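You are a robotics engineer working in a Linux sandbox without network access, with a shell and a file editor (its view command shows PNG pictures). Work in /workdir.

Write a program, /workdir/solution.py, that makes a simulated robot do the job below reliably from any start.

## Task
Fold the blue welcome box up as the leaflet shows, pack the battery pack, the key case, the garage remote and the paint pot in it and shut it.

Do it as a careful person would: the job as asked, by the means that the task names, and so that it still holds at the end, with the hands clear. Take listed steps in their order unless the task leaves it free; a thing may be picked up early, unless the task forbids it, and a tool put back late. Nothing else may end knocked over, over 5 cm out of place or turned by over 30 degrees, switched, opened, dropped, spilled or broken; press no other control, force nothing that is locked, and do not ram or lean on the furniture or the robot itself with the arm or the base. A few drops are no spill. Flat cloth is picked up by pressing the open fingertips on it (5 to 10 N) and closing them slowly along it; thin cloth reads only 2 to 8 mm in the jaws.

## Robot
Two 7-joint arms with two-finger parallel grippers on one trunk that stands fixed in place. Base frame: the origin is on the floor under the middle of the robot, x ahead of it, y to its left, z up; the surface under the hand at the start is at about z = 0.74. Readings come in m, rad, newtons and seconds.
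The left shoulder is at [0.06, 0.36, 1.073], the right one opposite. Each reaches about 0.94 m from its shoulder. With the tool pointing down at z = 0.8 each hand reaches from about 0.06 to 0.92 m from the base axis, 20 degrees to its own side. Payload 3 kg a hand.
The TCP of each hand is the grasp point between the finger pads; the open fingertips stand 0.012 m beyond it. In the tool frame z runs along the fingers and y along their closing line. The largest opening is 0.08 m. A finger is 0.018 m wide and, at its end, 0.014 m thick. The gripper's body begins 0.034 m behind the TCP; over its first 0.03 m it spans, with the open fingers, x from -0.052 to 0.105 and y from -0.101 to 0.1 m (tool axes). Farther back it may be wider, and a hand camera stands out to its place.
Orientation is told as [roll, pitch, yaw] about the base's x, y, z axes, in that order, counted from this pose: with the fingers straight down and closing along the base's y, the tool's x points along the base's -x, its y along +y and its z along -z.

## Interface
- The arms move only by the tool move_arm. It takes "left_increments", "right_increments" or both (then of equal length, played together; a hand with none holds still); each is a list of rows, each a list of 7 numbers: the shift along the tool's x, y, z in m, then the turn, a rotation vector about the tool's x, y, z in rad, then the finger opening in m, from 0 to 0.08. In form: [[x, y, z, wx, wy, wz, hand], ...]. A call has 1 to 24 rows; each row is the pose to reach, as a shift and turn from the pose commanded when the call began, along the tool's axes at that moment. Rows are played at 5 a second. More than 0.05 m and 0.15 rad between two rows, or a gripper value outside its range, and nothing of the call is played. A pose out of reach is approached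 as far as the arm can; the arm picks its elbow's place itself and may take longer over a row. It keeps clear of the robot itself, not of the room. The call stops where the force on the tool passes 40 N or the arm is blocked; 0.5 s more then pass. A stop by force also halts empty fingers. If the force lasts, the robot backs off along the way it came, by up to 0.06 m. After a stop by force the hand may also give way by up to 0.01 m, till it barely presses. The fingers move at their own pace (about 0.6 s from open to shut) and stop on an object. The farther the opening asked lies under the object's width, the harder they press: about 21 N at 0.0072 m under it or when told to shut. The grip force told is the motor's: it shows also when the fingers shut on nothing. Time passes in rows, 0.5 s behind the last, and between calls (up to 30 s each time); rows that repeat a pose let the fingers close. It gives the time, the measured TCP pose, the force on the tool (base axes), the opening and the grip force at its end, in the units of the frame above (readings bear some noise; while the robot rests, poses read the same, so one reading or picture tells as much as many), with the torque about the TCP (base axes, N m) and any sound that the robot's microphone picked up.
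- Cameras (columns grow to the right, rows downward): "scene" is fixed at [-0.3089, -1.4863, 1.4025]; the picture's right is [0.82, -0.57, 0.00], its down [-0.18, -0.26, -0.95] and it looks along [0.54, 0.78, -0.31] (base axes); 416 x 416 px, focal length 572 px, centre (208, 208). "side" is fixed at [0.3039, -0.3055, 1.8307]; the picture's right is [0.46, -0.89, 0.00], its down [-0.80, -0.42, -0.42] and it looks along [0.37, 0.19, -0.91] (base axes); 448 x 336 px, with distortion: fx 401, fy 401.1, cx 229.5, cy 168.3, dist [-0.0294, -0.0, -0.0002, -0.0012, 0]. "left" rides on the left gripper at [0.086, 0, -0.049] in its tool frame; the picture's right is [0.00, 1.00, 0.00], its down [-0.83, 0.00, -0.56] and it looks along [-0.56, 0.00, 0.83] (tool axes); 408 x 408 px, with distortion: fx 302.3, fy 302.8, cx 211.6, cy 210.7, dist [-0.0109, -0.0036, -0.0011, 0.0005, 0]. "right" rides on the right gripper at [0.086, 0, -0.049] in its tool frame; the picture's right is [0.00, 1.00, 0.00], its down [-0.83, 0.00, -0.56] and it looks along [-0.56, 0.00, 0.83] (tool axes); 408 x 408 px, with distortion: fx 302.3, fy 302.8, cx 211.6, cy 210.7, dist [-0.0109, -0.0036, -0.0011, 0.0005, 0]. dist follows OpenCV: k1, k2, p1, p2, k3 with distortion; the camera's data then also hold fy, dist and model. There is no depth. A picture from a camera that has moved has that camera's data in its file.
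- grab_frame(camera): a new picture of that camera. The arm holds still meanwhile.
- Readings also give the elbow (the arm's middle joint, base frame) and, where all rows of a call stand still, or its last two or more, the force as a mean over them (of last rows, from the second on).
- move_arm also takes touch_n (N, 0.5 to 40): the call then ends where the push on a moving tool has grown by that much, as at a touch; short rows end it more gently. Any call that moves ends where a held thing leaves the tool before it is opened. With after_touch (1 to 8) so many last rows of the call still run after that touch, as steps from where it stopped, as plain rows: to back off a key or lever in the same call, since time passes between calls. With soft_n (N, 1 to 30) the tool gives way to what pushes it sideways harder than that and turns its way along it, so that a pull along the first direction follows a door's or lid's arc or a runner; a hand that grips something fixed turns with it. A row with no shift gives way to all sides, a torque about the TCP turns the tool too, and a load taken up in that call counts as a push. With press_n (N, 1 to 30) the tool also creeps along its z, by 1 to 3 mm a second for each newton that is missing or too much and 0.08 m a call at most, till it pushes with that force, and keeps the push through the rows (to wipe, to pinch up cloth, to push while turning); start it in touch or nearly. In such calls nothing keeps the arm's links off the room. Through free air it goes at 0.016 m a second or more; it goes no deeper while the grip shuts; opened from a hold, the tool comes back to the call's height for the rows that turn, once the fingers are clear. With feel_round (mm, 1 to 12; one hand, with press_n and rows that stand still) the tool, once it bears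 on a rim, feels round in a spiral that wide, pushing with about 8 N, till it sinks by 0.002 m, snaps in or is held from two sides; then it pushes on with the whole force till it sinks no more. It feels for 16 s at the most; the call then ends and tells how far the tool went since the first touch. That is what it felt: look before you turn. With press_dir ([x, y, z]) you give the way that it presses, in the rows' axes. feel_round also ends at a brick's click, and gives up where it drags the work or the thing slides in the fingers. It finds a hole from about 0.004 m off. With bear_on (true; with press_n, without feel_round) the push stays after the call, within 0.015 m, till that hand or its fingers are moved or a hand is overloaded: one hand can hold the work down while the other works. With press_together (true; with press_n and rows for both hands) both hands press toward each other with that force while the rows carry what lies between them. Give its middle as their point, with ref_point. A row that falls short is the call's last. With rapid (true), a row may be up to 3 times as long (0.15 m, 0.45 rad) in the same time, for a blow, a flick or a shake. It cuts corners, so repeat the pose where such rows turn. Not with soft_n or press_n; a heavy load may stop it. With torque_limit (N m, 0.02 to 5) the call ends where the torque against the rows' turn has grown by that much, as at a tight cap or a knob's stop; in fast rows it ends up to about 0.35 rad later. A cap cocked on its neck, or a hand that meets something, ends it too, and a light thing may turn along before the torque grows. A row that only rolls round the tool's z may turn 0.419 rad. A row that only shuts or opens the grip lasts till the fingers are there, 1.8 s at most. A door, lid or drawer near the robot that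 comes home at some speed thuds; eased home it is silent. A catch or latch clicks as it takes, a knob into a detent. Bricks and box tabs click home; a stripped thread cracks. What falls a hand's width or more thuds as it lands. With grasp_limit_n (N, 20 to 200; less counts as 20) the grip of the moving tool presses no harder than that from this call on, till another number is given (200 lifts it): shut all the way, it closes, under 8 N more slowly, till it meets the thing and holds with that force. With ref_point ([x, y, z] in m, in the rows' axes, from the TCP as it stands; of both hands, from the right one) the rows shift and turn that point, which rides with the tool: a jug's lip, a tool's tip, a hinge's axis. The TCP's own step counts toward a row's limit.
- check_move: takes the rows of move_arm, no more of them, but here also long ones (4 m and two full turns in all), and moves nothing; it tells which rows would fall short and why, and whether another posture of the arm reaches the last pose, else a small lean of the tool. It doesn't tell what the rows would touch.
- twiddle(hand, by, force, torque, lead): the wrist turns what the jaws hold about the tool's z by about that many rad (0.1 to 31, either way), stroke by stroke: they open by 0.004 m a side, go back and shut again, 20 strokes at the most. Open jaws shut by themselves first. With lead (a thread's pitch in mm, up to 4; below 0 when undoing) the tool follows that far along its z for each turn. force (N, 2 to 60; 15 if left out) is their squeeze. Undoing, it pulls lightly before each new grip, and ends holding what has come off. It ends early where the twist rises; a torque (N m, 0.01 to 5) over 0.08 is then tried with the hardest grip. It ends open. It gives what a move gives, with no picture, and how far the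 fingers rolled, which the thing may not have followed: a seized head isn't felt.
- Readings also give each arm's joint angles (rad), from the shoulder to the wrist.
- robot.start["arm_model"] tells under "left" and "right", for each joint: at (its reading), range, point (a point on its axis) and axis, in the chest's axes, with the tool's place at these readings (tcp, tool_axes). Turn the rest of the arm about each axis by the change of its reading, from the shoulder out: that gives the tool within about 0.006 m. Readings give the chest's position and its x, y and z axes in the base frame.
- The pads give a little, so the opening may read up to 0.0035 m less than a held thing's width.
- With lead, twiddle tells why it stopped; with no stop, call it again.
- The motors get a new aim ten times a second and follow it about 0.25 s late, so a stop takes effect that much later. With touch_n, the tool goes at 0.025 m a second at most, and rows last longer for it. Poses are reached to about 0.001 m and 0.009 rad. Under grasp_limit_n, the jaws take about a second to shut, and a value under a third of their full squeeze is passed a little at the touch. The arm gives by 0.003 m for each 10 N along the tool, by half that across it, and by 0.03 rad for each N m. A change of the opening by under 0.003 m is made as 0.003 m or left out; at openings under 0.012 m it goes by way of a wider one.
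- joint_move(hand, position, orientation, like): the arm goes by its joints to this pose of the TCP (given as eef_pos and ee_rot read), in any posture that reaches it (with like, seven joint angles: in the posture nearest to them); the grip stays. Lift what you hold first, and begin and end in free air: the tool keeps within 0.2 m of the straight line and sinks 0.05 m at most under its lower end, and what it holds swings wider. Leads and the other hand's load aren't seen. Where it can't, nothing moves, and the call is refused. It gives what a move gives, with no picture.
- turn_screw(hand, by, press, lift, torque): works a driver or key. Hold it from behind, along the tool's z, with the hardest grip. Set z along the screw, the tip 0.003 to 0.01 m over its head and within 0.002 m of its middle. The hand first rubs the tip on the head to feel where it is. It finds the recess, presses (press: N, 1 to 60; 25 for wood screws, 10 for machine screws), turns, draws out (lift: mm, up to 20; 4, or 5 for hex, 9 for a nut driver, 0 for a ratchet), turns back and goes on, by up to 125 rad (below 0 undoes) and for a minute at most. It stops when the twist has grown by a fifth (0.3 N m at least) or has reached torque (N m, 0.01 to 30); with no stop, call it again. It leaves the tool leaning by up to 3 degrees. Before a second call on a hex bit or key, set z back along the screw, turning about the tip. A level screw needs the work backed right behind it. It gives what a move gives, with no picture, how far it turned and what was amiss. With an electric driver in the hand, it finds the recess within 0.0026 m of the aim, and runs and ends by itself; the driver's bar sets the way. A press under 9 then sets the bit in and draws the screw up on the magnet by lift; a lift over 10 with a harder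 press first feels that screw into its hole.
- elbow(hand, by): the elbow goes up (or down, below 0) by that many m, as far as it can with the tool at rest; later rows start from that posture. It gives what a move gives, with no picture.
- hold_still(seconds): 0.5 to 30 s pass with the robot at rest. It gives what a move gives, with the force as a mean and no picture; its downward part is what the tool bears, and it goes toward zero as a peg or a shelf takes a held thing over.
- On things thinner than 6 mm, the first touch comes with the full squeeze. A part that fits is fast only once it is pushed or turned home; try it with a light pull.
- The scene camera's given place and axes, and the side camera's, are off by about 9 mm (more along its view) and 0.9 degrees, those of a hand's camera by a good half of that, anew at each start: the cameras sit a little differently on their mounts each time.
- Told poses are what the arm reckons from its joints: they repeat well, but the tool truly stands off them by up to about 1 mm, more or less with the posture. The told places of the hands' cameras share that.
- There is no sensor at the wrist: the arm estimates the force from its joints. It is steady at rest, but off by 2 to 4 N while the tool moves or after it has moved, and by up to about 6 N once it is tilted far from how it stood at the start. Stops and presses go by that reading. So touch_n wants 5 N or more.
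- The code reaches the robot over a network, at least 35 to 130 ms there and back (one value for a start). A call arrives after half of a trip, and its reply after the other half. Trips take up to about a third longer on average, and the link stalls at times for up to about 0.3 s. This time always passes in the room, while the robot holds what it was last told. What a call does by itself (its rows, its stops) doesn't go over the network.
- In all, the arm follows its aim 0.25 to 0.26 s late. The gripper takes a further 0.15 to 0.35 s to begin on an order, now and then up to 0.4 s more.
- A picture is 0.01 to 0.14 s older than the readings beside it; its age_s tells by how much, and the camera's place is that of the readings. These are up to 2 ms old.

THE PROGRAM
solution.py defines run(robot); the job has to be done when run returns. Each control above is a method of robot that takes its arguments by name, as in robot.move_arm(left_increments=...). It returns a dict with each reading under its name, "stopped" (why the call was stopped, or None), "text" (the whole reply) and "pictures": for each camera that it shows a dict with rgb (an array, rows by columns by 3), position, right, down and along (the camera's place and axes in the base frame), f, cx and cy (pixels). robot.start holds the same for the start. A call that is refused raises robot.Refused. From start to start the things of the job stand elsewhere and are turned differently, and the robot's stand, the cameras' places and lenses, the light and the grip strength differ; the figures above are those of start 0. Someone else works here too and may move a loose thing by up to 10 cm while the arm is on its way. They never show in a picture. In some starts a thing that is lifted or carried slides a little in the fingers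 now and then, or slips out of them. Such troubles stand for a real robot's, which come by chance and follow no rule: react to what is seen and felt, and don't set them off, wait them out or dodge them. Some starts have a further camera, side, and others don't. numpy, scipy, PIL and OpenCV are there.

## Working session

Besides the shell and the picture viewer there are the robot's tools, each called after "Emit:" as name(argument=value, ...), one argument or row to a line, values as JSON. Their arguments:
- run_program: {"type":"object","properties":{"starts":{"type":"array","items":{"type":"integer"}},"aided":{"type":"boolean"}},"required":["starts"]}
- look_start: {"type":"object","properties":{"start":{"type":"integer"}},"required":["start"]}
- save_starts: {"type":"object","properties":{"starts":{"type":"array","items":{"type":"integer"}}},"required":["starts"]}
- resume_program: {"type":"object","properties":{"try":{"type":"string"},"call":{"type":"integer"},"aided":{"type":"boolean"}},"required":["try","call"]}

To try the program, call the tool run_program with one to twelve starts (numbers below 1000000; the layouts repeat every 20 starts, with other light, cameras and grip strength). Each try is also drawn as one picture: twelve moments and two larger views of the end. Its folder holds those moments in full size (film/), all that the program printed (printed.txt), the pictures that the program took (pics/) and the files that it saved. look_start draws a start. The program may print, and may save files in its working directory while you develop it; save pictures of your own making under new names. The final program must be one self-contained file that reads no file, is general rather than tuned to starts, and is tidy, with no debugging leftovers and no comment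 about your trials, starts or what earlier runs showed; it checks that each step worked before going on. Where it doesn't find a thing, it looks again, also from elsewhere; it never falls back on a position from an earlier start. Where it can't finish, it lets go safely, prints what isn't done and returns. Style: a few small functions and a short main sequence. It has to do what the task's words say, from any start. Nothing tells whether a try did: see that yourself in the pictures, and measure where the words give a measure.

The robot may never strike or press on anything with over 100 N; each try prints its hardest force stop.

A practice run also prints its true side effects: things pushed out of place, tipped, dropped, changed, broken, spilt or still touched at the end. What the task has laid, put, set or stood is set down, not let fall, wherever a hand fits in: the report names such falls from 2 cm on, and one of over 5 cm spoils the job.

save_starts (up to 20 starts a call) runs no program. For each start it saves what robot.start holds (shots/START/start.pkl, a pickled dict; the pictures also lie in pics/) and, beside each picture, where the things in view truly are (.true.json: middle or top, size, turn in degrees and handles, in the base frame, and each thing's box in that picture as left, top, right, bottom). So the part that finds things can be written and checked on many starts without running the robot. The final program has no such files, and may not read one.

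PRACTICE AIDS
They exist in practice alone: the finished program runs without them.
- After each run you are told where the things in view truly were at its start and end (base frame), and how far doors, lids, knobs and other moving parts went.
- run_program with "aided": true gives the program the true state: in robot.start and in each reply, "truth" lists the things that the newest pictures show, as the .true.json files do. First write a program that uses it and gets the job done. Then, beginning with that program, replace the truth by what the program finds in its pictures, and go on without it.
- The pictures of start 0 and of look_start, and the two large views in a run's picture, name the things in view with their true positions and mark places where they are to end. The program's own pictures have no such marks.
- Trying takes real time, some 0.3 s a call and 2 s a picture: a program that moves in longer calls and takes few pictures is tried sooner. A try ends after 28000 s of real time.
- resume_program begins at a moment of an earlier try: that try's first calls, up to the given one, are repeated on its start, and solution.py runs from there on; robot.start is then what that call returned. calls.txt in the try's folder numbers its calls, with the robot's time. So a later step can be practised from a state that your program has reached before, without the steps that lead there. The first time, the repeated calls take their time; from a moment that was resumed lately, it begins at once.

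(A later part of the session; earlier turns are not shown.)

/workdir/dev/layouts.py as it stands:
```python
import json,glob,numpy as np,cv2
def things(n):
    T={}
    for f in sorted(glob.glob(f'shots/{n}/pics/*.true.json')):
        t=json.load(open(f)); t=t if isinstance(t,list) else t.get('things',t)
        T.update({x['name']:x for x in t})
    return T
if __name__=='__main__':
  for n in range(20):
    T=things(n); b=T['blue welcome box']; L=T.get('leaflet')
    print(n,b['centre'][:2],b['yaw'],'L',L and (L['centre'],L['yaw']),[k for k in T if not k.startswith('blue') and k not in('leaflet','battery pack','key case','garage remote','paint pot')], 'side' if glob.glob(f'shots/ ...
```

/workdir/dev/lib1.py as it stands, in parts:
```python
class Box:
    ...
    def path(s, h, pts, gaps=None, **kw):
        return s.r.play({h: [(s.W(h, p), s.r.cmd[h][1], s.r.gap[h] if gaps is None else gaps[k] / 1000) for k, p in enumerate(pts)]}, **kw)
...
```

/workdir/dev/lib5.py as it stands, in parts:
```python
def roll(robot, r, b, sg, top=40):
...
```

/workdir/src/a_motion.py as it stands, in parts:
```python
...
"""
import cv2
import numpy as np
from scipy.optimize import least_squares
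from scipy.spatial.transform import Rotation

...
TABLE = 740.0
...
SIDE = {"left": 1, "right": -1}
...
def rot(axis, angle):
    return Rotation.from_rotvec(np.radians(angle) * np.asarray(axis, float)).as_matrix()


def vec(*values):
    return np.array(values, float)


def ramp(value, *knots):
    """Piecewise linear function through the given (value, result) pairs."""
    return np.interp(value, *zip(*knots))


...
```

View /workdir/tmp/s.png

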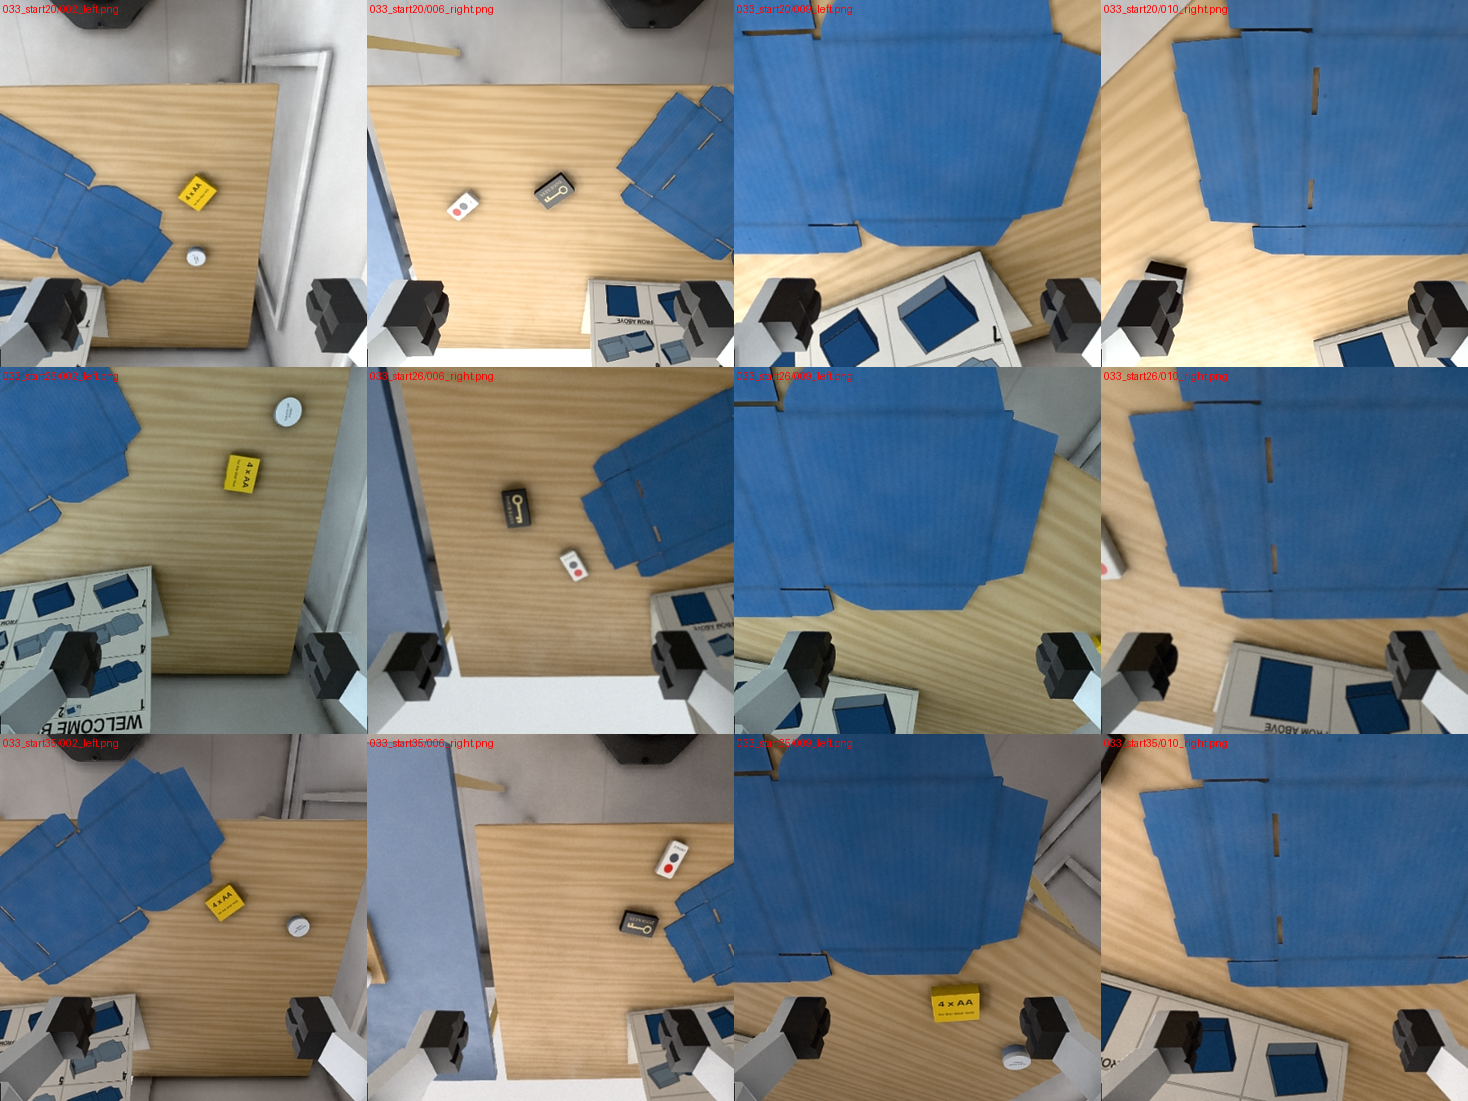

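```bash
cd /workdir && cat > src/b_box.py <<'E'


# ---------------------------------------------------------------- the box


def symmetric(*corners):
    return [*corners, *[(-x, y) for x, y in corners[::-1]]]


def cut_panels():
    """name: (parent, point on the crease, way from the crease outward, corners), on the flat blank."""
    panels = {
        "bottom": (None, (0, 0), Y, symmetric((93, -98), (93, 98))),
        "front wall": ("bottom", (0, -96.5), -Y, symmetric((93, -96.5), (93, -146))),
        "wall top": ("front wall", (0, -144.5), -Y, symmetric((88.5, -144.5), (88.5, -152.9))),
        "inner wall": ("wall top", (0, -151.4), -Y, symmetric((89, -151.4), (86.1, -199.2))),
        "back wall": ("bottom", (0, 96.5), Y, symmetric((93, 96.5), (93, 146))),
        "lid": ("back wall", (0, 144.6), Y, symmetric((88.5, 144.6), (88.5, 328.5))),
        "flap": ("lid", (0, 327.5), Y, symmetric((82.6, 327.5), (70.6, 367.5))),
    }
    for where, sign in SIGN.items():
        for name, parent, (x, y), way, corners in (
            ("tab", "inner wall", (50, -199), -Y, [(33, -198), (35, -202.3), (66, -202.3), (68, -198)]),
            ("side", "bottom", (91.5, 0), sign * X, [(91.5, -94.6), (139.9, -94.6), (139.9, 94.6), (91.5, 94.6)]),
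            ("front ear", where + " side", (112, -93.2), -Y,
             [(95, -93.2), (95, -154.6), (128.1, -154.6), (138, -134.1), (138, -93.2)]),
            ("back ear", where + " side", (132, 93.1), Y,
             [(95, 93.1), (138, 93.1), (138, 127.6), (127.6, 148.2), (95, 148.2)]),
            ("wing", "lid", (87, 296), sign * X,
             [(87, 149.4), (100.2, 154.6), (110.2, 164.8), (118.3, 176.9), (127.4, 194.4), (127.4, 305), (87, 321.4)]),
        ):
            panels[f"{where} {name}"] = parent, (sign * x, y), way, [(sign * a, b) for a, b in corners]
    return panels


def rim(corners, spacing):
    """Points along the upper and lower edges of a panel."""
    lines = zip(np.array(corners), np.roll(corners, 1, axis=0))
    flat = np.vstack([np.linspace(a, b, 1 + int(np.linalg.norm(b - a) / spacing), False) for a, b in lines])
    return np.vstack([np.c_[flat, np.full(len(flat), z)] for z in (0, CARD)])


CARD = 3.0
SIGN = {"near": -1, "far": 1}
PANELS = cut_panels()
CORNERS = {name: rim(panel[3], np.inf) for name, panel in PANELS.items()}
EDGES = {name: rim(panel[3], 5) for name, panel in PANELS.items()}


class Box:
    """Where the box lies and how far it is folded. Its x points away from the robot and its y to the lid."""

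    def __init__(self):
        self.place = np.zeros(3)  # x, y, yaw
        self.lid_side = 1  # 1 with the lid to the robot's left, else -1
        self.angles = dict.fromkeys(PANELS, 0.0)

    def axes(self):
        return rot(Z, self.place[2]) * [1, self.lid_side, 1]

    def to_base(self, points):
        return points @ self.axes().T + vec(*self.place[:2], 0)

    def from_base(self, points):
        return (points - vec(*self.place[:2], 0)) @ self.axes()

    def moved(self, place):
        other = copy(self)
        other.place = place
        return other

    def folded(self, points=CORNERS):
        """Where the given points of each panel now are, in the base frame."""
        frames, result = {None: (self.axes(), vec(*self.place[:2], 0))}, []
        for name, (parent, crease, way, _) in PANELS.items():
            (axes, origin), pivot = frames[parent], vec(*crease, CARD / 2)
            turned = axes @ rot((way[1], -way[0], 0), self.angles[name])
            frames[name] = turned, origin + (axes - turned) @ pivot
            result.append(points[name] @ turned.T + frames[name][1])
        return result
E
cat > src/c_vision.py <<'E'


# ---------------------------------------------------------------- seeing

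CELL = 2.0  # of maps of the table
MAP_ORIGIN = vec(0, -900)
MAP = MAP_ORIGIN + CELL * np.stack(np.meshgrid(np.arange(550), np.arange(900)), axis=-1)
THINGS = {  # length, width, height
    "battery pack": (60, 53, 17),
    "key case": (70, 45, 18),
    "garage remote": (66, 34, 16),
    "paint pot": (42, 42, 20),
}


def at_height(points, z):
    return np.insert(np.asarray(points, float), 2, z, axis=-1)


def grown(mask, size):
    return cv2.dilate(mask.astype(np.uint8), np.ones((size, size))) > 0


def distance_to(mask):
    return np.clip(cv2.distanceTransform((~mask).astype(np.uint8), cv2.DIST_L2, 0) - 0.5, 0, 999)


def lookup(image, pixels):
    return map_coordinates(image, np.moveaxis(pixels, -1, 0)[::-1], order=1, mode="nearest")


def drawn(shapes, size=MAP.shape[:2], origin=MAP_ORIGIN):
    """A map of the convex hulls of the given sets of points."""
    image = np.zeros(size, np.uint8)
    for points in shapes:
        cv2.fillConvexPoly(image, cv2.convexHull(np.int32((points[:, :2] - origin) / CELL * 16)), 1, shift=4)
    return image > 0


class View:
    """A picture of a hand's camera, with its pixels sorted into card, table and the rest."""

    def __init__(self, picture, mount):
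        self.picture, self.mount = picture, mount
        red, green, blue = cv2.split(cv2.GaussianBlur(np.float32(picture["rgb"]), (0, 0), 0.7) + 6)
        cool, redness = np.log(blue / np.sqrt(red * green)), np.log(red / green)
        wood_tone = np.median(np.r_[cool[(cool > -0.6) & (cool < -0.2)], np.full(999, -0.35)])
        glare = ramp(green, (225, 0), (260, 0.1))
        self.yellow = (cool < wood_tone - 0.4) & (redness < 0.4)
        self.red = redness > 0.45
        self.wood = (cool < wood_tone + 0.15 + glare) & ~self.yellow & ~self.red
        bluish = blue > 1.1 * red
        self.card = bluish & grown((cool > wood_tone + 0.75) & (redness < -0.3), 5)
        self.table = ~self.card & (self.wood | grown(self.wood, 5) & grown(self.card, 7))
        self.off_edge = distance_to(self.card) - distance_to(self.table)

    def camera(self):
        axes = np.array([self.picture[key] for key in ("right", "down", "along")]).T
        place = 1000 * np.array(self.picture["position"]) - TABLE * Z + axes @ self.mount[:3]
        return place, axes @ rot(self.mount[3:], 1)

    def project(self, points):
        (place, axes), data = self.camera(), self.picture
        x, y, z = np.moveaxis((points - place) @ axes, -1, 0)
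        x, y = np.clip([x, y] / np.maximum(z, 1), -1, 1)
        k1, k2, p1, p2, k3 = data.get("dist", np.zeros(5))
        r2 = x * x + y * y
        scale = 1 + r2 * (k1 + r2 * (k2 + r2 * k3)) + 2 * p1 * y + 2 * p2 * x
        return np.stack([data["cx"] + data["f"] * (x * scale + p2 * r2),
                         data["cy"] + data.get("fy", data["f"]) * (y * scale + p1 * r2)], axis=-1)

    def mapped(self, image, z=0, grid=MAP):
        """The image as it would look from straight above if all in it lay at height z."""
        return cv2.remap(np.float32(image), np.float32(self.project(at_height(grid, z))), None, cv2.INTER_LINEAR)

    def votes(self):
        return self.mapped(1.0 * self.card - self.table)

    def shadows(self, box, points=CORNERS):
        """The places on the table that the points of each panel hide."""
        eye = self.camera()[0]
        return [(eye + (p - eye) * eye[2] / np.maximum(eye[2] - p[:, 2:], 10))[:, :2] for p in box.folded(points)]

    def outline(self, box):
        """Which edge points should show against the table, and by how many pixels they miss."""
        pixels, flat = self.project(np.vstack(box.folded(EDGES))), np.vstack(self.shadows(box, EDGES))
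        known = np.pad((self.card | self.table)[2:-2, 2:-2], 2)
        shown = lookup(distance_to(~known), pixels) > 2
        for shadow in self.shadows(box):
            shown &= (at_height(flat, 1) @ ConvexHull(shadow).equations.T).max(axis=1) > -0.1
        return np.flatnonzero(shown), np.abs(lookup(self.off_edge, pixels[shown]))


def search_box(box, views):
    """Finds the box roughly, anywhere on the table."""
    votes = np.pad(np.clip(sum(view.votes() for view in views), -1, 1)[::2, ::2], 100)
    matches = []
    for yaw in range(0, 360, 3):
        shape = drawn(box.moved(vec(0, 0, yaw)).folded(), (402, 402), vec(-400, -400))[::2, ::2]
        template = np.float32(2.0 * shape - grown(shape, 15))
        _, score, _, cell = cv2.minMaxLoc(cv2.matchTemplate(votes, template, cv2.TM_CCORR))
        matches.append((score, *(MAP_ORIGIN + 2 * CELL * np.array(cell)), yaw))
    _, x, y, yaw = max(matches)
    box.place = vec(x, y, (yaw + 90) % 180 - 90)
    box.lid_side *= -1 if 90 <= yaw < 270 else 1


def search_angle(box, views, name, choices):
    """Sets a crease to the choice that suits the pictures best, or else what was expected of it."""
    expected, votes, scores = box.angles[name], [view.votes() for view in views], []
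    for box.angles[name] in choices:
        agreement = sum(vote[drawn(view.shadows(box))].sum() for view, vote in zip(views, votes))
        scores.append(agreement - 0.5 * abs(box.angles[name] - expected))
    box.angles[name] = float(choices[np.argmax(scores)])


def fit_box(box, views, creases=(), mounts=()):
    """Fits the box's place, the named creases and the given camera mounts to the card's outline."""
    prior = np.r_[box.place, [box.angles[name] for name in creases], np.zeros(6 * len(mounts))]
    spread = np.r_[50, 50, 20, [3] * len(creases), [5, 5, 5, 0.4, 0.4, 0.4] * len(mounts)]
    values = np.concatenate([prior[:3 + len(creases)], *mounts])

    def misses(values, chosen):
        box.place = values[:3].copy()
        box.angles.update(zip(creases, values[3:]))
        for mount, new in zip(mounts, values[3 + len(creases):].reshape(-1, 6)):
            mount[:] = new
        points = np.vstack(box.folded(EDGES))
        off = [lookup(view.off_edge, view.project(points[some])) for view, some in zip(views, chosen)]
        return np.concatenate([*off, (values - prior) / spread])

    for gate in (25, 12, 5, 2.5, 2):
        chosen = [some[miss < gate] for some, miss in (view.outline(box) for view in views)]
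        values = least_squares(misses, values, loss="soft_l1", f_scale=gate / 3, max_nfev=12, args=[chosen]).x
        misses(values, chosen)
    return [view.outline(box)[1] < 1.5 for view in views]


def name_of(blob, yellow, red, length):
    if yellow[blob].mean() > 0.3:
        return "battery pack"
    if red[blob].mean() > 0.015:
        return "garage remote"
    return "key case" if length > 56 else "paint pot"


def find_things(view):
    """name: (doubt, middle, direction of the long side) of the things that lie clear in the picture."""
    eye, found = view.camera()[0], {}
    grid = eye[:2] + np.stack(np.meshgrid(*2 * [np.arange(-500, 500)]), axis=-1)
    layers = np.dstack([(view.wood | view.table | view.card), view.yellow, view.red])
    ground, yellow, red = cv2.split(view.mapped(layers, 10, grid))
    solid = cv2.morphologyEx(np.uint8(ground < 0.5), cv2.MORPH_OPEN, np.ones((3, 3)))
    for contour in cv2.findContours(solid, cv2.RETR_LIST, cv2.CHAIN_APPROX_SIMPLE)[0]:
        if not 900 < -cv2.contourArea(contour, oriented=True) < 6000:
            continue
        middle, sides, turn = cv2.minAreaRect(contour)
        middle = grid[0, 0] + middle
        slant = (middle - eye[:2]) / eye[2]
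        sides = np.array(sides) + 1 - 18 * np.abs(slant @ rot(Z, turn)[:2, :2])
        name = name_of(cv2.fillPoly(np.zeros_like(solid), [contour], 1) > 0, yellow, red, sides.max())
        misfit = np.abs(np.sort(sides)[::-1] - THINGS[name][:2]).max()
        doubt = misfit + 10 * np.linalg.norm(slant)
        if misfit < 10 and doubt < found.get(name, [np.inf])[0]:
            found[name] = doubt, middle, turn + 90 * np.argmax(sides)
    return found
E
python - <<'E'
s=open('src/a_motion.py').read()
s=s.replace('''import cv2
import numpy as np
from scipy.optimize import least_squares
''','''from copy import copy

import cv2
import numpy as np
from scipy.ndimage import map_coordinates
from scipy.optimize import least_squares
from scipy.spatial import ConvexHull
''')
open('src/a_motion.py','w').write(s)
E
cat > dev/off.py <<'E'
import sys,glob,json,time; sys.path.insert(0,'dev')
exec(''.join(open(f).read() for f in sorted(glob.glob('src/*.py'))))
from layouts import things
np.set_printoptions(suppress=True,precision=2,linewidth=200)
TP=np.load('dev/true_poses.npy')*[1000,1000,180/np.pi]
def load(path):
    p=json.load(open(path[:-4]+'.json')); p['rgb']=cv2.imread(path)[...,::-1].copy(); return p
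def handpics(d): return [f for f in sorted(glob.glob(d+'/pics/*.png')) if ('left' in f or 'right' in f) and '/000_' not in f]
def hand_of(f): return 'left' if 'left' in f else 'right'
def overlay(v,box=None):
    im=v.picture['rgb'][...,::-1].copy(); m=im.copy(); m[v.card]=(255,0,0); m[v.table]=(0,160,0); m[v.yellow]=(0,255,255); m[v.red]=(0,0,255)
    if box is not None:
        some,miss=v.outline(box)
        for p,e in zip(v.project(np.vstack(box.folded(EDGES))[some]),miss): cv2.circle(im,tuple(int(round(c)) for c in p),1,(0,255,0) if e<1.5 else (0,0,255),-1)
    return im,m
E
cat > tmp/t1.py <<'E'
exec(open('dev/off.py').read())
rows=[]
for n in (20,22,23,24,26,27,29,30,32,33,35,37):
    fs=handpics(f'runs/033_start{n}'); M={h:np.zeros(6) for h in SIDE}; t=time.time()
    V=[View(load(f),M[hand_of(f)]) for f in fs]; b=Box(); search_box(b,V[:4]); tp=TP[n%20].copy(); tp[2]=(tp[2]+90)%180-90
    e0=b.place-tp; t1=time.time()-t
    fit_box(b,V[:4],mounts=list(M.values())); e1=b.place-tp
    q=fit_box(b,V,mounts=list(M.values())); e2=b.place-tp
    print(n,b.lid_side,e0,e1,e2,np.array([x.mean() for x in q]),[len(x) for x in q],'%.1f %.1f'%(t1,time.time()-t))
    b.place+=[4,-4,1]; fit_box(b,V[6:]); print('   out only',b.place-tp,M['left'],M['right'])
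    T=things(n%20)
    for v in V[:4]:
        print('    ',[(k[:3],round(d,1),(m-1000*np.array(T[k]['centre'][:2])).round(1).tolist(),round((a-T[k]['yaw']-90*(k=='garage remote')+90)%180-90)) for k,(d,m,a) in find_things(v).items()],end='')
    print()
    rows.append(np.hstack([overlay(V[k],b)[1] for k in (0,3,5)]))
cv2.imwrite('tmp/s.png',cv2.resize(np.hstack([np.vstack(rows[:6]),np.vstack(rows[6:])]),None,fx=.62,fy=.62,interpolation=cv2.INTER_AREA))
E
python tmp/t1.py 2>&1 | sed 's/np.float64//g'
```

```text
20 1 [-2.38  6.73  0.64] [-1.57 -0.25 -0.13] [0.87 2.08 0.03] [0.9  0.85 0.8  0.75 0.91 0.85 0.74 0.74] [239, 429, 433, 223, 169, 151, 296, 282] 0.6 2.2
   out only [0.9  2.11 0.01] [-0.1   1.55  1.29 -0.31 -0.76  0.36] [-0.47  0.34  5.19 -0.56 -0.17 -0.18]
     [('pai', (10.8), [1.1, 1.5], -16), ('bat', (12.2), [0.4, 2.9], 0)]     []     [('pai', (14.8), [3.5, 2.5], 29), ('bat', (16.6), [0.4, 1.9], 1)]     [('key', (7.3), [3.0, 0.8], 1), ('gar', (9.8), [1.5, -0.3], 0)]
22 1 [ 7.99  0.18 -1.26] [8.29 0.69 0.11] [-0.09  1.65 -0.02] [0.97 0.8  0.76 0.76 0.87 0.84 0.77 0.72] [150, 442, 343, 275, 168, 155, 269, 299] 0.5 2.1
   out only [-0.01  1.58 -0.02] [-1.4  -8.58 -0.73 -0.45 -0.14  0.12] [ 2.1  -6.9  -3.62  0.03  0.21 -0.66]
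     [('pai', (5.3), [1.2, 0.7], 61), ('bat', (8.7), [-1.4, 3.0], 1)]     [('gar', (8.3), [1.3, 0.9], 0)]     [('pai', (8.4), [0.6, 1.9], -24), ('bat', (9.4), [-0.2, 1.9], 0)]     [('gar', (6.0), [1.3, -0.5], 1), ('key', (9.4), [3.1, -2.3], 0)]
23 1 [-7.3  -3.86  0.17] [-4.71 -2.21 -0.  ] [0.98 1.54 0.03] [0.9  0.68 0.8  0.7  0.72 0.86 0.43 0.69] [248, 407, 448, 192, 160, 157, 260, 286] 0.5 2.0
   out only [1.51 1.5  0.15] [ 1.15  5.17  6.09 -0.41  0.32 -0.07] [ 0.92 -0.96 -5.33 -0.33  0.11 -0.32]
     [('pai', (7.0), [2.5, 3.0], 46)]     [('key', (6.6), [0.7, -0.1], 0), ('gar', (9.2), [1.2, -0.4], -1)]     []     [('key', (6.2), [1.0, -0.1], 0), ('gar', (5.2), [1.8, -0.3], 0)]
24 1 [-7.03 -6.59 -1.01] [ 0.1  -3.3   0.04] [-0.05  0.49  0.06] [0.92 0.79 0.8  0.83 0.99 0.97 0.74 0.77] [177, 412, 407, 260, 155, 142, 343, 253] 0.5 2.0
   out only [0.06 0.29 0.07] [ 3.31  4.94 -6.99 -0.4   0.09  0.16] [5.1  4.2  1.4  0.01 0.25 0.15]
     [('pai', (8.4), [1.0, 0.6], -25), ('bat', (10.3), [-0.3, 1.1], 1)]     [('gar', (14.4), [2.7, -1.7], 0)]     [('pai', (10.5), [0.0, 1.4], 31), ('bat', (11.6), [-1.0, 0.3], 0)]     [('gar', (8.1), [2.5, -0.6], -2), ('key', (4.7), [1.3, -1.7], 0)]
26 1 [-5.65  1.84  0.04] [-4.8   1.85  0.22] [0.5  1.52 0.08] [0.87 0.68 0.76 0.82 0.95 0.86 0.69 0.61] [159, 408, 336, 256, 144, 158, 298, 306] 0.5 2.1
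   out only [0.41 1.69 0.07] [-2.98  2.84 -7.04 -0.52 -0.24 -0.32] [ 2.6   5.35 -3.71 -0.16  0.26  0.33]
     [('pai', (6.1), [-1.5, 2.0], 3), ('bat', (11.1), [-2.2, 3.0], 1)]     [('gar', (9.6), [2.9, -0.3], 0)]     []     [('gar', (9.2), [2.7, -0.6], 0), ('key', (4.4), [3.8, -1.0], 0)]
27 1 [1.05 2.24 1.67] [5.69 2.07 0.1 ] [-0.19  1.31  0.15] [0.89 0.79 0.79 0.73 0.97 0.77 0.67 0.69] [220, 412, 420, 180, 143, 161, 283, 314] 0.5 2.0
   out only [-0.11  1.11  0.12] [ 1.72  2.19 -1.8  -0.32  0.42 -0.63] [-0.24 -7.11 -4.96 -0.42 -0.46  0.08]
     [('bat', (10.4), [-1.4, 3.0], -1), ('pai', (13.1), [2.5, -1.5], 13)]     [('pai', (9.6), [2.9, 1.7], -77), ('gar', (12.8), [2.3, 0.7], 2), ('key', (11.3), [2.9, -2.5], 0)]     [('pai', (9.6), [2.5, 1.7], -77), ('key', (16.6), [274.6, 113.1], -54)]     [('gar', (12.0), [1.7, 0.0], 0), ('key', (3.5), [2.1, -1.2], 1)]
29 1 [ 2.45 -1.09  0.57] [ 5.1   0.87 -0.06] [ 1.41  0.38 -0.04] [0.84 0.86 0.79 0.83 0.91 0.86 0.68 0.78] [269, 312, 443, 133, 151, 160, 283, 289] 0.5 2.1
   out only [ 1.44  0.38 -0.05] [-0.17 -0.75 -0.14 -0.04 -0.33 -0.01] [  3.23  -0.05 -10.24  -0.24   0.16  -0.08]
     [('pai', (7.4), [4.1, 2.0], -17), ('bat', (10.2), [-0.0, 1.5], 0)]     [('gar', (8.3), [2.3, -2.0], 0)]     [('key', (15.4), [75.5, 151.1], 57)]     [('gar', (11.5), [2.0, -1.1], 0), ('key', (7.2), [5.3, -1.2], 0)]
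30 -1 [ 2.89 -3.82  0.85] [ 4.58 -3.72  0.24] [-0.51 -0.64  0.12] [0.71 0.78 0.73 0.99 0.87 0.94 0.72 0.78] [281, 341, 494, 144, 160, 165, 312, 301] 0.6 2.1
   out only [-0.44 -0.49  0.08] [ 3.21  0.44 -2.05  0.14 -0.   -0.14] [-1.92 -3.43  0.98  0.11  0.4  -0.33]
     [('pai', (7.9), [-0.2, 1.5], 84), ('bat', (13.1), [-2.2, 1.5], 3)]     [('gar', (9.5), [1.3, -1.4], 1), ('key', (9.6), [1.3, -3.0], 0)]     []     [('gar', (8.2), [0.9, -1.0], -1), ('key', (1.8), [1.3, -0.8], 0)]
32 1 [-6.44 -0.39 -0.3 ] [ 2.29  1.46 -0.  ] [ 1.59  0.97 -0.12] [0.78 0.8  0.76 0.69 0.94 0.83 0.63 0.69] [210, 425, 376, 279, 171, 157, 315, 314] 0.5 2.0
   out only [ 1.88  1.47 -0.22] [-1.64  3.58 -0.26 -0.45  0.32  0.03] [ 0.12  2.8  -3.22 -0.77  0.36 -0.13]
     [('pai', (7.9), [3.7, -1.2], 57)]     [('gar', (12.1), [2.0, -0.7], 0)]     [('pai', (12.0), [4.4, -0.4], 75), ('gar', (12.3), [3.3, -2.1], -1)]     [('gar', (11.6), [2.1, 1.1], -1), ('key', (9.1), [3.1, -1.8], -1)]
33 1 [ 4.87 -1.32  0.21] [2.96 2.49 0.16] [0.23 0.88 0.09] [0.91 0.8  0.79 0.84 0.98 0.85 0.78 0.71] [168, 433, 370, 245, 163, 154, 273, 263] 0.5 2.1
   out only [0.28 0.9  0.09] [-0.02  0.17  1.97  0.22  0.05  0.18] [ 0.76 -3.99  9.37 -0.01  0.52 -0.32]
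     [('bat', (14.4), [-0.8, 2.8], 0), ('pai', (6.9), [1.6, 0.2], 45)]     [('gar', (8.7), [0.3, -1.9], 1), ('key', (12.2), [4.7, -5.7], -2)]     [('pai', (11.3), [0.2, 1.0], -75)]     [('gar', (4.8), [0.3, -0.6], 0), ('key', (9.3), [3.9, -1.3], -2)]
35 1 [-10.67  -5.12  -0.3 ] [4.79 2.11 0.01] [-0.72  0.96  0.12] [0.84 0.87 0.76 0.83 0.95 0.87 0.78 0.73] [238, 245, 361, 134, 127, 156, 289, 233] 0.5 2.0
   out only [-0.33  0.9   0.18] [ -0.61   1.17 -14.92  -0.86   0.21   0.1 ] [ -3.74  -2.97 -13.53  -0.62   0.56   0.36]
     [('pai', (9.7), [2.2, 2.5], -82), ('bat', (13.8), [-1.1, 2.0], 2)]     [('gar', (6.0), [0.5, -1.9], 0), ('key', (8.3), [3.6, -2.8], -1)]     [('gar', (5.4), [-0.3, -1.6], -1), ('key', (10.2), [3.4, -4.8], -1)]     [('gar', (7.7), [-0.0, -1.3], -1), ('key', (10.6), [1.1, 0.3], 0)]
37 1 [-6.74 -1.32 -1.19] [ 1.11  1.55 -0.09] [ 0.74  0.86 -0.05] [0.82 0.79 0.77 0.77 0.98 0.77 0.72 0.72] [217, 422, 372, 281, 175, 155, 314, 284] 0.5 1.8
   out only [ 0.96  0.6  -0.03] [ -0.37   0.18 -10.4   -0.4    0.48   0.41] [-0.04  3.54  1.08 -0.23 -0.22  0.7 ]
     [('pai', (8.9), [3.6, -0.9], 55)]     [('key', (12.9), [5.8, -3.6], 0), ('gar', (8.4), [1.2, -1.9], 0)]     [('pai', (12.6), [3.1, 1.4], -80)]     [('key', (13.1), [5.2, 0.6], 0), ('gar', (6.4), [1.9, -1.0], 0)]
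```

View /workdir/tmp/s.png

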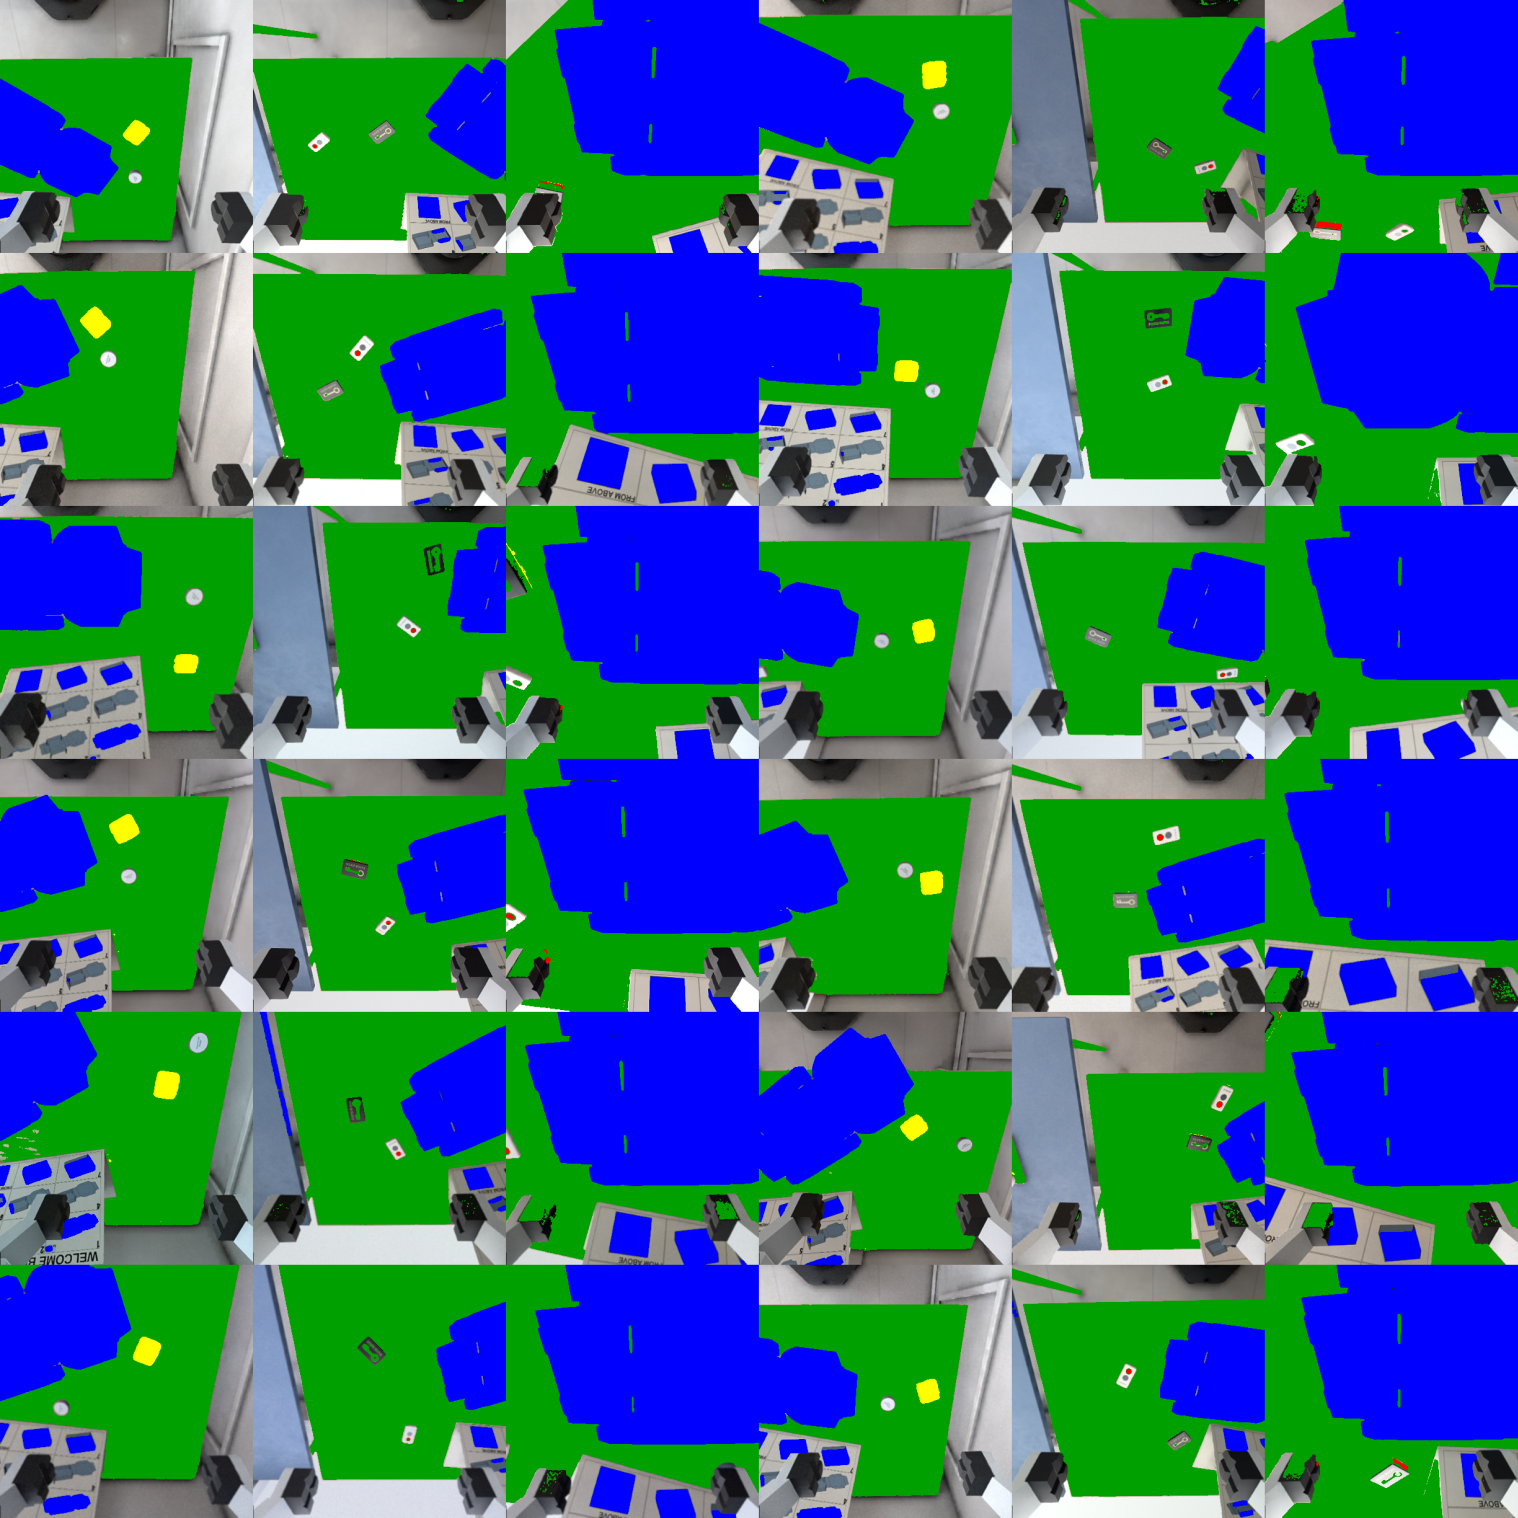

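```bash
cd /workdir && cat > tmp/t2.py <<'E'
exec(open('dev/off.py').read())
from collections import defaultdict
lab=[]
for name,p in PANELS.items():
    c=np.array(p[3]); l=[]
    for a,b in zip(c,np.roll(c,1,axis=0)): l+=[f'{name} {a}-{b}']*(1+int(np.linalg.norm(b-a)/5))
    lab+=[x+' lo' for x in l]+[x+' hi' for x in l]
acc=defaultdict(lambda:defaultdict(list)); ims=[]
for n in (20,22,23,24,26,27,29,30,32,33,35,37):
    fs=handpics(f'runs/033_start{n}'); M={h:np.zeros(6) for h in SIDE}
    V=[View(load(f),M[hand_of(f)]) for f in fs]; b=Box(); search_box(b,V[:4]); tp=TP[n%20].copy(); tp[2]=(tp[2]+90)%180-90
    fit_box(b,V,mounts=list(M.values()))
    ch=[s[m<3] for s,m in (v.outline(b) for v in V)]
    if n in (23,32): ims+=[overlay(V[k],b)[0] for k in (1,4,6)]
    b.place=tp; P=np.vstack(b.folded(EDGES))
    def res(x):
        M['left'][:]=x[:6]; M['right'][:]=x[6:12]
        return [lookup(v.off_edge,v.project(P[s])) for v,s in zip(V,ch)]
    f=least_squares(lambda x:np.concatenate([r-x[12+k%2] for k,r in enumerate(res(x))]),np.r_[M['left'],M['right'],0,0],loss='soft_l1',f_scale=.5)
    print(n,f.x,np.std(f.fun))
    for k,(r,s) in enumerate(zip(res(f.x),ch)):
        for i,e in zip(s,r): acc[lab[i]][max(0,k//2-1)].append(e)
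for k in sorted(acc):
    if sum(map(len,acc[k].values()))>100: print(k.ljust(62),[(round(float(np.median(acc[k][j])),1),len(acc[k][j])) if acc[k][j] else None for j in range(3)])
cv2.imwrite('tmp/s.png',cv2.resize(np.vstack([np.hstack(ims[:3]),np.hstack(ims[3:])]),None,fx=1.3,fy=1.3))
E
python tmp/t2.py
```

```text
20 [ 0.04  2.45  2.   -0.18 -0.9   0.33 -0.1   0.23  6.09 -0.53 -0.35 -0.27  0.32  0.53] 0.7837953200573108
22 [-1.83 -8.85 -0.26 -0.44 -0.24  0.06  1.43 -7.2  -1.59  0.03  0.23 -0.74  0.32  0.65] 0.7938793476381704
23 [ 0.94  6.72  7.68 -0.12  0.19 -0.11  0.43 -1.38 -4.67 -0.25  0.14 -0.38  0.38  0.47] 0.8133121565612537
24 [ 3.46  5.13 -5.74 -0.38  0.    0.17  5.06  3.9   2.14  0.01  0.25  0.19  0.41  0.43] 0.4414657033077598
26 [-3.72  3.41 -7.11 -0.43 -0.31 -0.29  3.77  4.41 -3.28 -0.13  0.13  0.28  0.    0.54] 0.6487918677734372
27 [ 2.32  2.11 -0.89 -0.35  0.23 -0.62  0.03 -7.45 -4.04 -0.39 -0.52  0.19  0.18  0.49] 0.6559718831698671
29 [-2.79 -0.9   0.79  0.09 -0.11  0.02  4.29 -0.25 -9.92 -0.1   0.13 -0.15  0.6   0.58] 0.5538561053031994
30 [ 4.09  0.72 -1.55  0.15 -0.08 -0.08 -2.16 -3.17  1.21  0.15  0.45 -0.19  0.23  0.06] 0.5915191039160654
32 [-5.89  4.32 -1.15 -0.17  0.69 -0.01  1.19  2.51 -3.   -0.67  0.27 -0.3   0.37  0.45] 0.7283220626031295
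33 [-0.08  0.24  3.09  0.23 -0.05  0.22  1.3  -4.41 10.19 -0.    0.43 -0.3   0.45  0.52] 0.525602058436731
35 [ -0.07   1.83 -14.12  -0.84   0.09   0.14  -4.09  -3.5  -12.95  -0.64   0.59   0.44   0.24   0.51] 0.690223102473529
37 [-0.66  0.12 -9.78 -0.33  0.39  0.38  0.11  4.17  1.53 -0.11 -0.25  0.61  0.34  0.36] 0.6038279068851418
far back ear [ 95.  148.2]-[127.6 148.2] hi                    [(0.2, 102), None, (-0.2, 62)]
far back ear [ 95.  148.2]-[127.6 148.2] lo                    [(0.3, 84), (-0.1, 63), (0.2, 71)]
far back ear [127.6 148.2]-[138.  127.6] hi                    [(0.3, 186), (-0.0, 67), (-0.2, 105)]
far back ear [138.  127.6]-[138.   93.1] hi                    [(0.4, 283), (0.3, 142), (0.3, 141)]
far front ear [ 128.1 -154.6]-[  95.  -154.6] hi               [(0.7, 172), (1.2, 84), (1.1, 93)]
far front ear [ 128.1 -154.6]-[  95.  -154.6] lo               [(0.7, 91), None, (2.6, 44)]
far front ear [ 138.  -134.1]-[ 128.1 -154.6] hi               [(0.5, 161), (0.6, 55), (0.6, 48)]
far front ear [138.  -93.2]-[ 138.  -134.1] hi                 [(0.4, 282), (0.4, 96), (0.4, 109)]
far side [139.9  94.6]-[139.9 -94.6] hi                        [(0.4, 1435), (0.4, 616), (0.2, 798)]
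far tab [  66.  -202.3]-[  35.  -202.3] hi                     [(0.8, 181), (1.5, 84), (-0.1, 14)]
far wing [ 87.  321.4]-[127.4 305. ] hi                        [(0.4, 203), (-0.3, 96), (-0.1, 127)]
far wing [110.2 164.8]-[100.2 154.6] hi                        [(0.3, 90), (0.4, 36), (0.8, 36)]
far wing [118.3 176.9]-[110.2 164.8] hi                        [(0.3, 100), (0.4, 36), (0.9, 36)]
far wing [127.4 194.4]-[118.3 176.9] hi                        [(0.4, 134), (0.4, 48), (0.8, 60)]
far wing [127.4 305. ]-[127.4 194.4] hi                        [(0.4, 766), (0.3, 274), (0.2, 460)]
flap [ 70.6 367.5]-[ 82.6 327.5] hi                            [(0.4, 256), (0.1, 108), (0.1, 27)]
flap [-70.6 367.5]-[ 70.6 367.5] hi                            [(0.4, 575), (-0.2, 322), None]
flap [-70.6 367.5]-[ 70.6 367.5] lo                            [(0.3, 241), (0.0, 9), None]
flap [-82.6 327.5]-[-70.6 367.5] hi                            [(0.1, 95), (0.4, 22), (0.6, 18)]
flap [-82.6 327.5]-[-70.6 367.5] lo                            [(0.2, 142), (-0.2, 71), None]
inner wall [  86.1 -199.2]-[  89.  -151.4] hi                  [(0.4, 331), (0.6, 120), (0.1, 74)]
inner wall [ -86.1 -199.2]-[  86.1 -199.2] hi                  [(0.6, 473), (1.4, 251), (0.1, 42)]
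inner wall [ -86.1 -199.2]-[  86.1 -199.2] lo                  [(0.6, 246), (1.8, 11), None]
inner wall [ -89.  -151.4]-[ -86.1 -199.2] hi                  [(0.3, 86), None, (0.2, 94)]
inner wall [ -89.  -151.4]-[ -86.1 -199.2] lo                  [(0.4, 223), (0.1, 110), None]
lid [ 88.5 328.5]-[ 88.5 144.6] hi                             [(1.1, 60), (1.0, 28), (0.6, 30)]
lid [-88.5 328.5]-[ 88.5 328.5] hi                             [(0.4, 63), (-0.0, 31), (0.4, 26)]
near back ear [-127.6  148.2]-[-138.   127.6] hi               [(0.1, 83), None, (-0.4, 82)]
near back ear [-138.   127.6]-[-138.    93.1] hi               [(0.2, 102), None, (0.4, 123)]
near back ear [-138.   127.6]-[-138.    93.1] lo               [(0.3, 133), None, None]
near back ear [-95.  148.2]-[-127.6  148.2] hi                 [(0.1, 98), (-0.3, 12), (-0.1, 59)]
near back ear [-95.  148.2]-[-127.6  148.2] lo                 [(0.1, 83), (0.0, 60), (0.6, 76)]
near front ear [-128.1 -154.6]-[ -95.  -154.6] hi              [(0.6, 116), (1.6, 49), (0.6, 88)]
near front ear [-128.1 -154.6]-[ -95.  -154.6] lo              [(0.5, 84), None, (2.0, 32)]
near front ear [-138.   -93.2]-[-138.  -134.1] hi              [(0.4, 101), None, (0.2, 89)]
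near front ear [-138.   -93.2]-[-138.  -134.1] lo              [(0.4, 155), None, None]
near front ear [-138.  -134.1]-[-128.1 -154.6] hi              [(0.6, 79), None, (0.4, 46)]
near side [-139.9   94.6]-[-139.9  -94.6] hi                   [(0.3, 598), None, (0.6, 684)]
near side [-139.9   94.6]-[-139.9  -94.6] lo                   [(0.4, 772), None, (0.2, 6)]
near tab [ -66.  -202.3]-[ -35.  -202.3] hi                    [(0.7, 148), (1.8, 84), (-0.1, 14)]
near wing [-127.4  194.4]-[-118.3  176.9] hi                   [(0.3, 48), (3.1, 3), (0.6, 55)]
near wing [-127.4  194.4]-[-118.3  176.9] lo                   [(0.4, 74), None, (0.9, 44)]
near wing [-127.4  305. ]-[-127.4  194.4] hi                   [(0.5, 251), None, (0.5, 421)]
near wing [-127.4  305. ]-[-127.4  194.4] lo                   [(0.4, 364), None, None]
near wing [-87.  321.4]-[-127.4  305. ] hi                     [(0.2, 143), (-0.7, 49), (-0.4, 122)]
```

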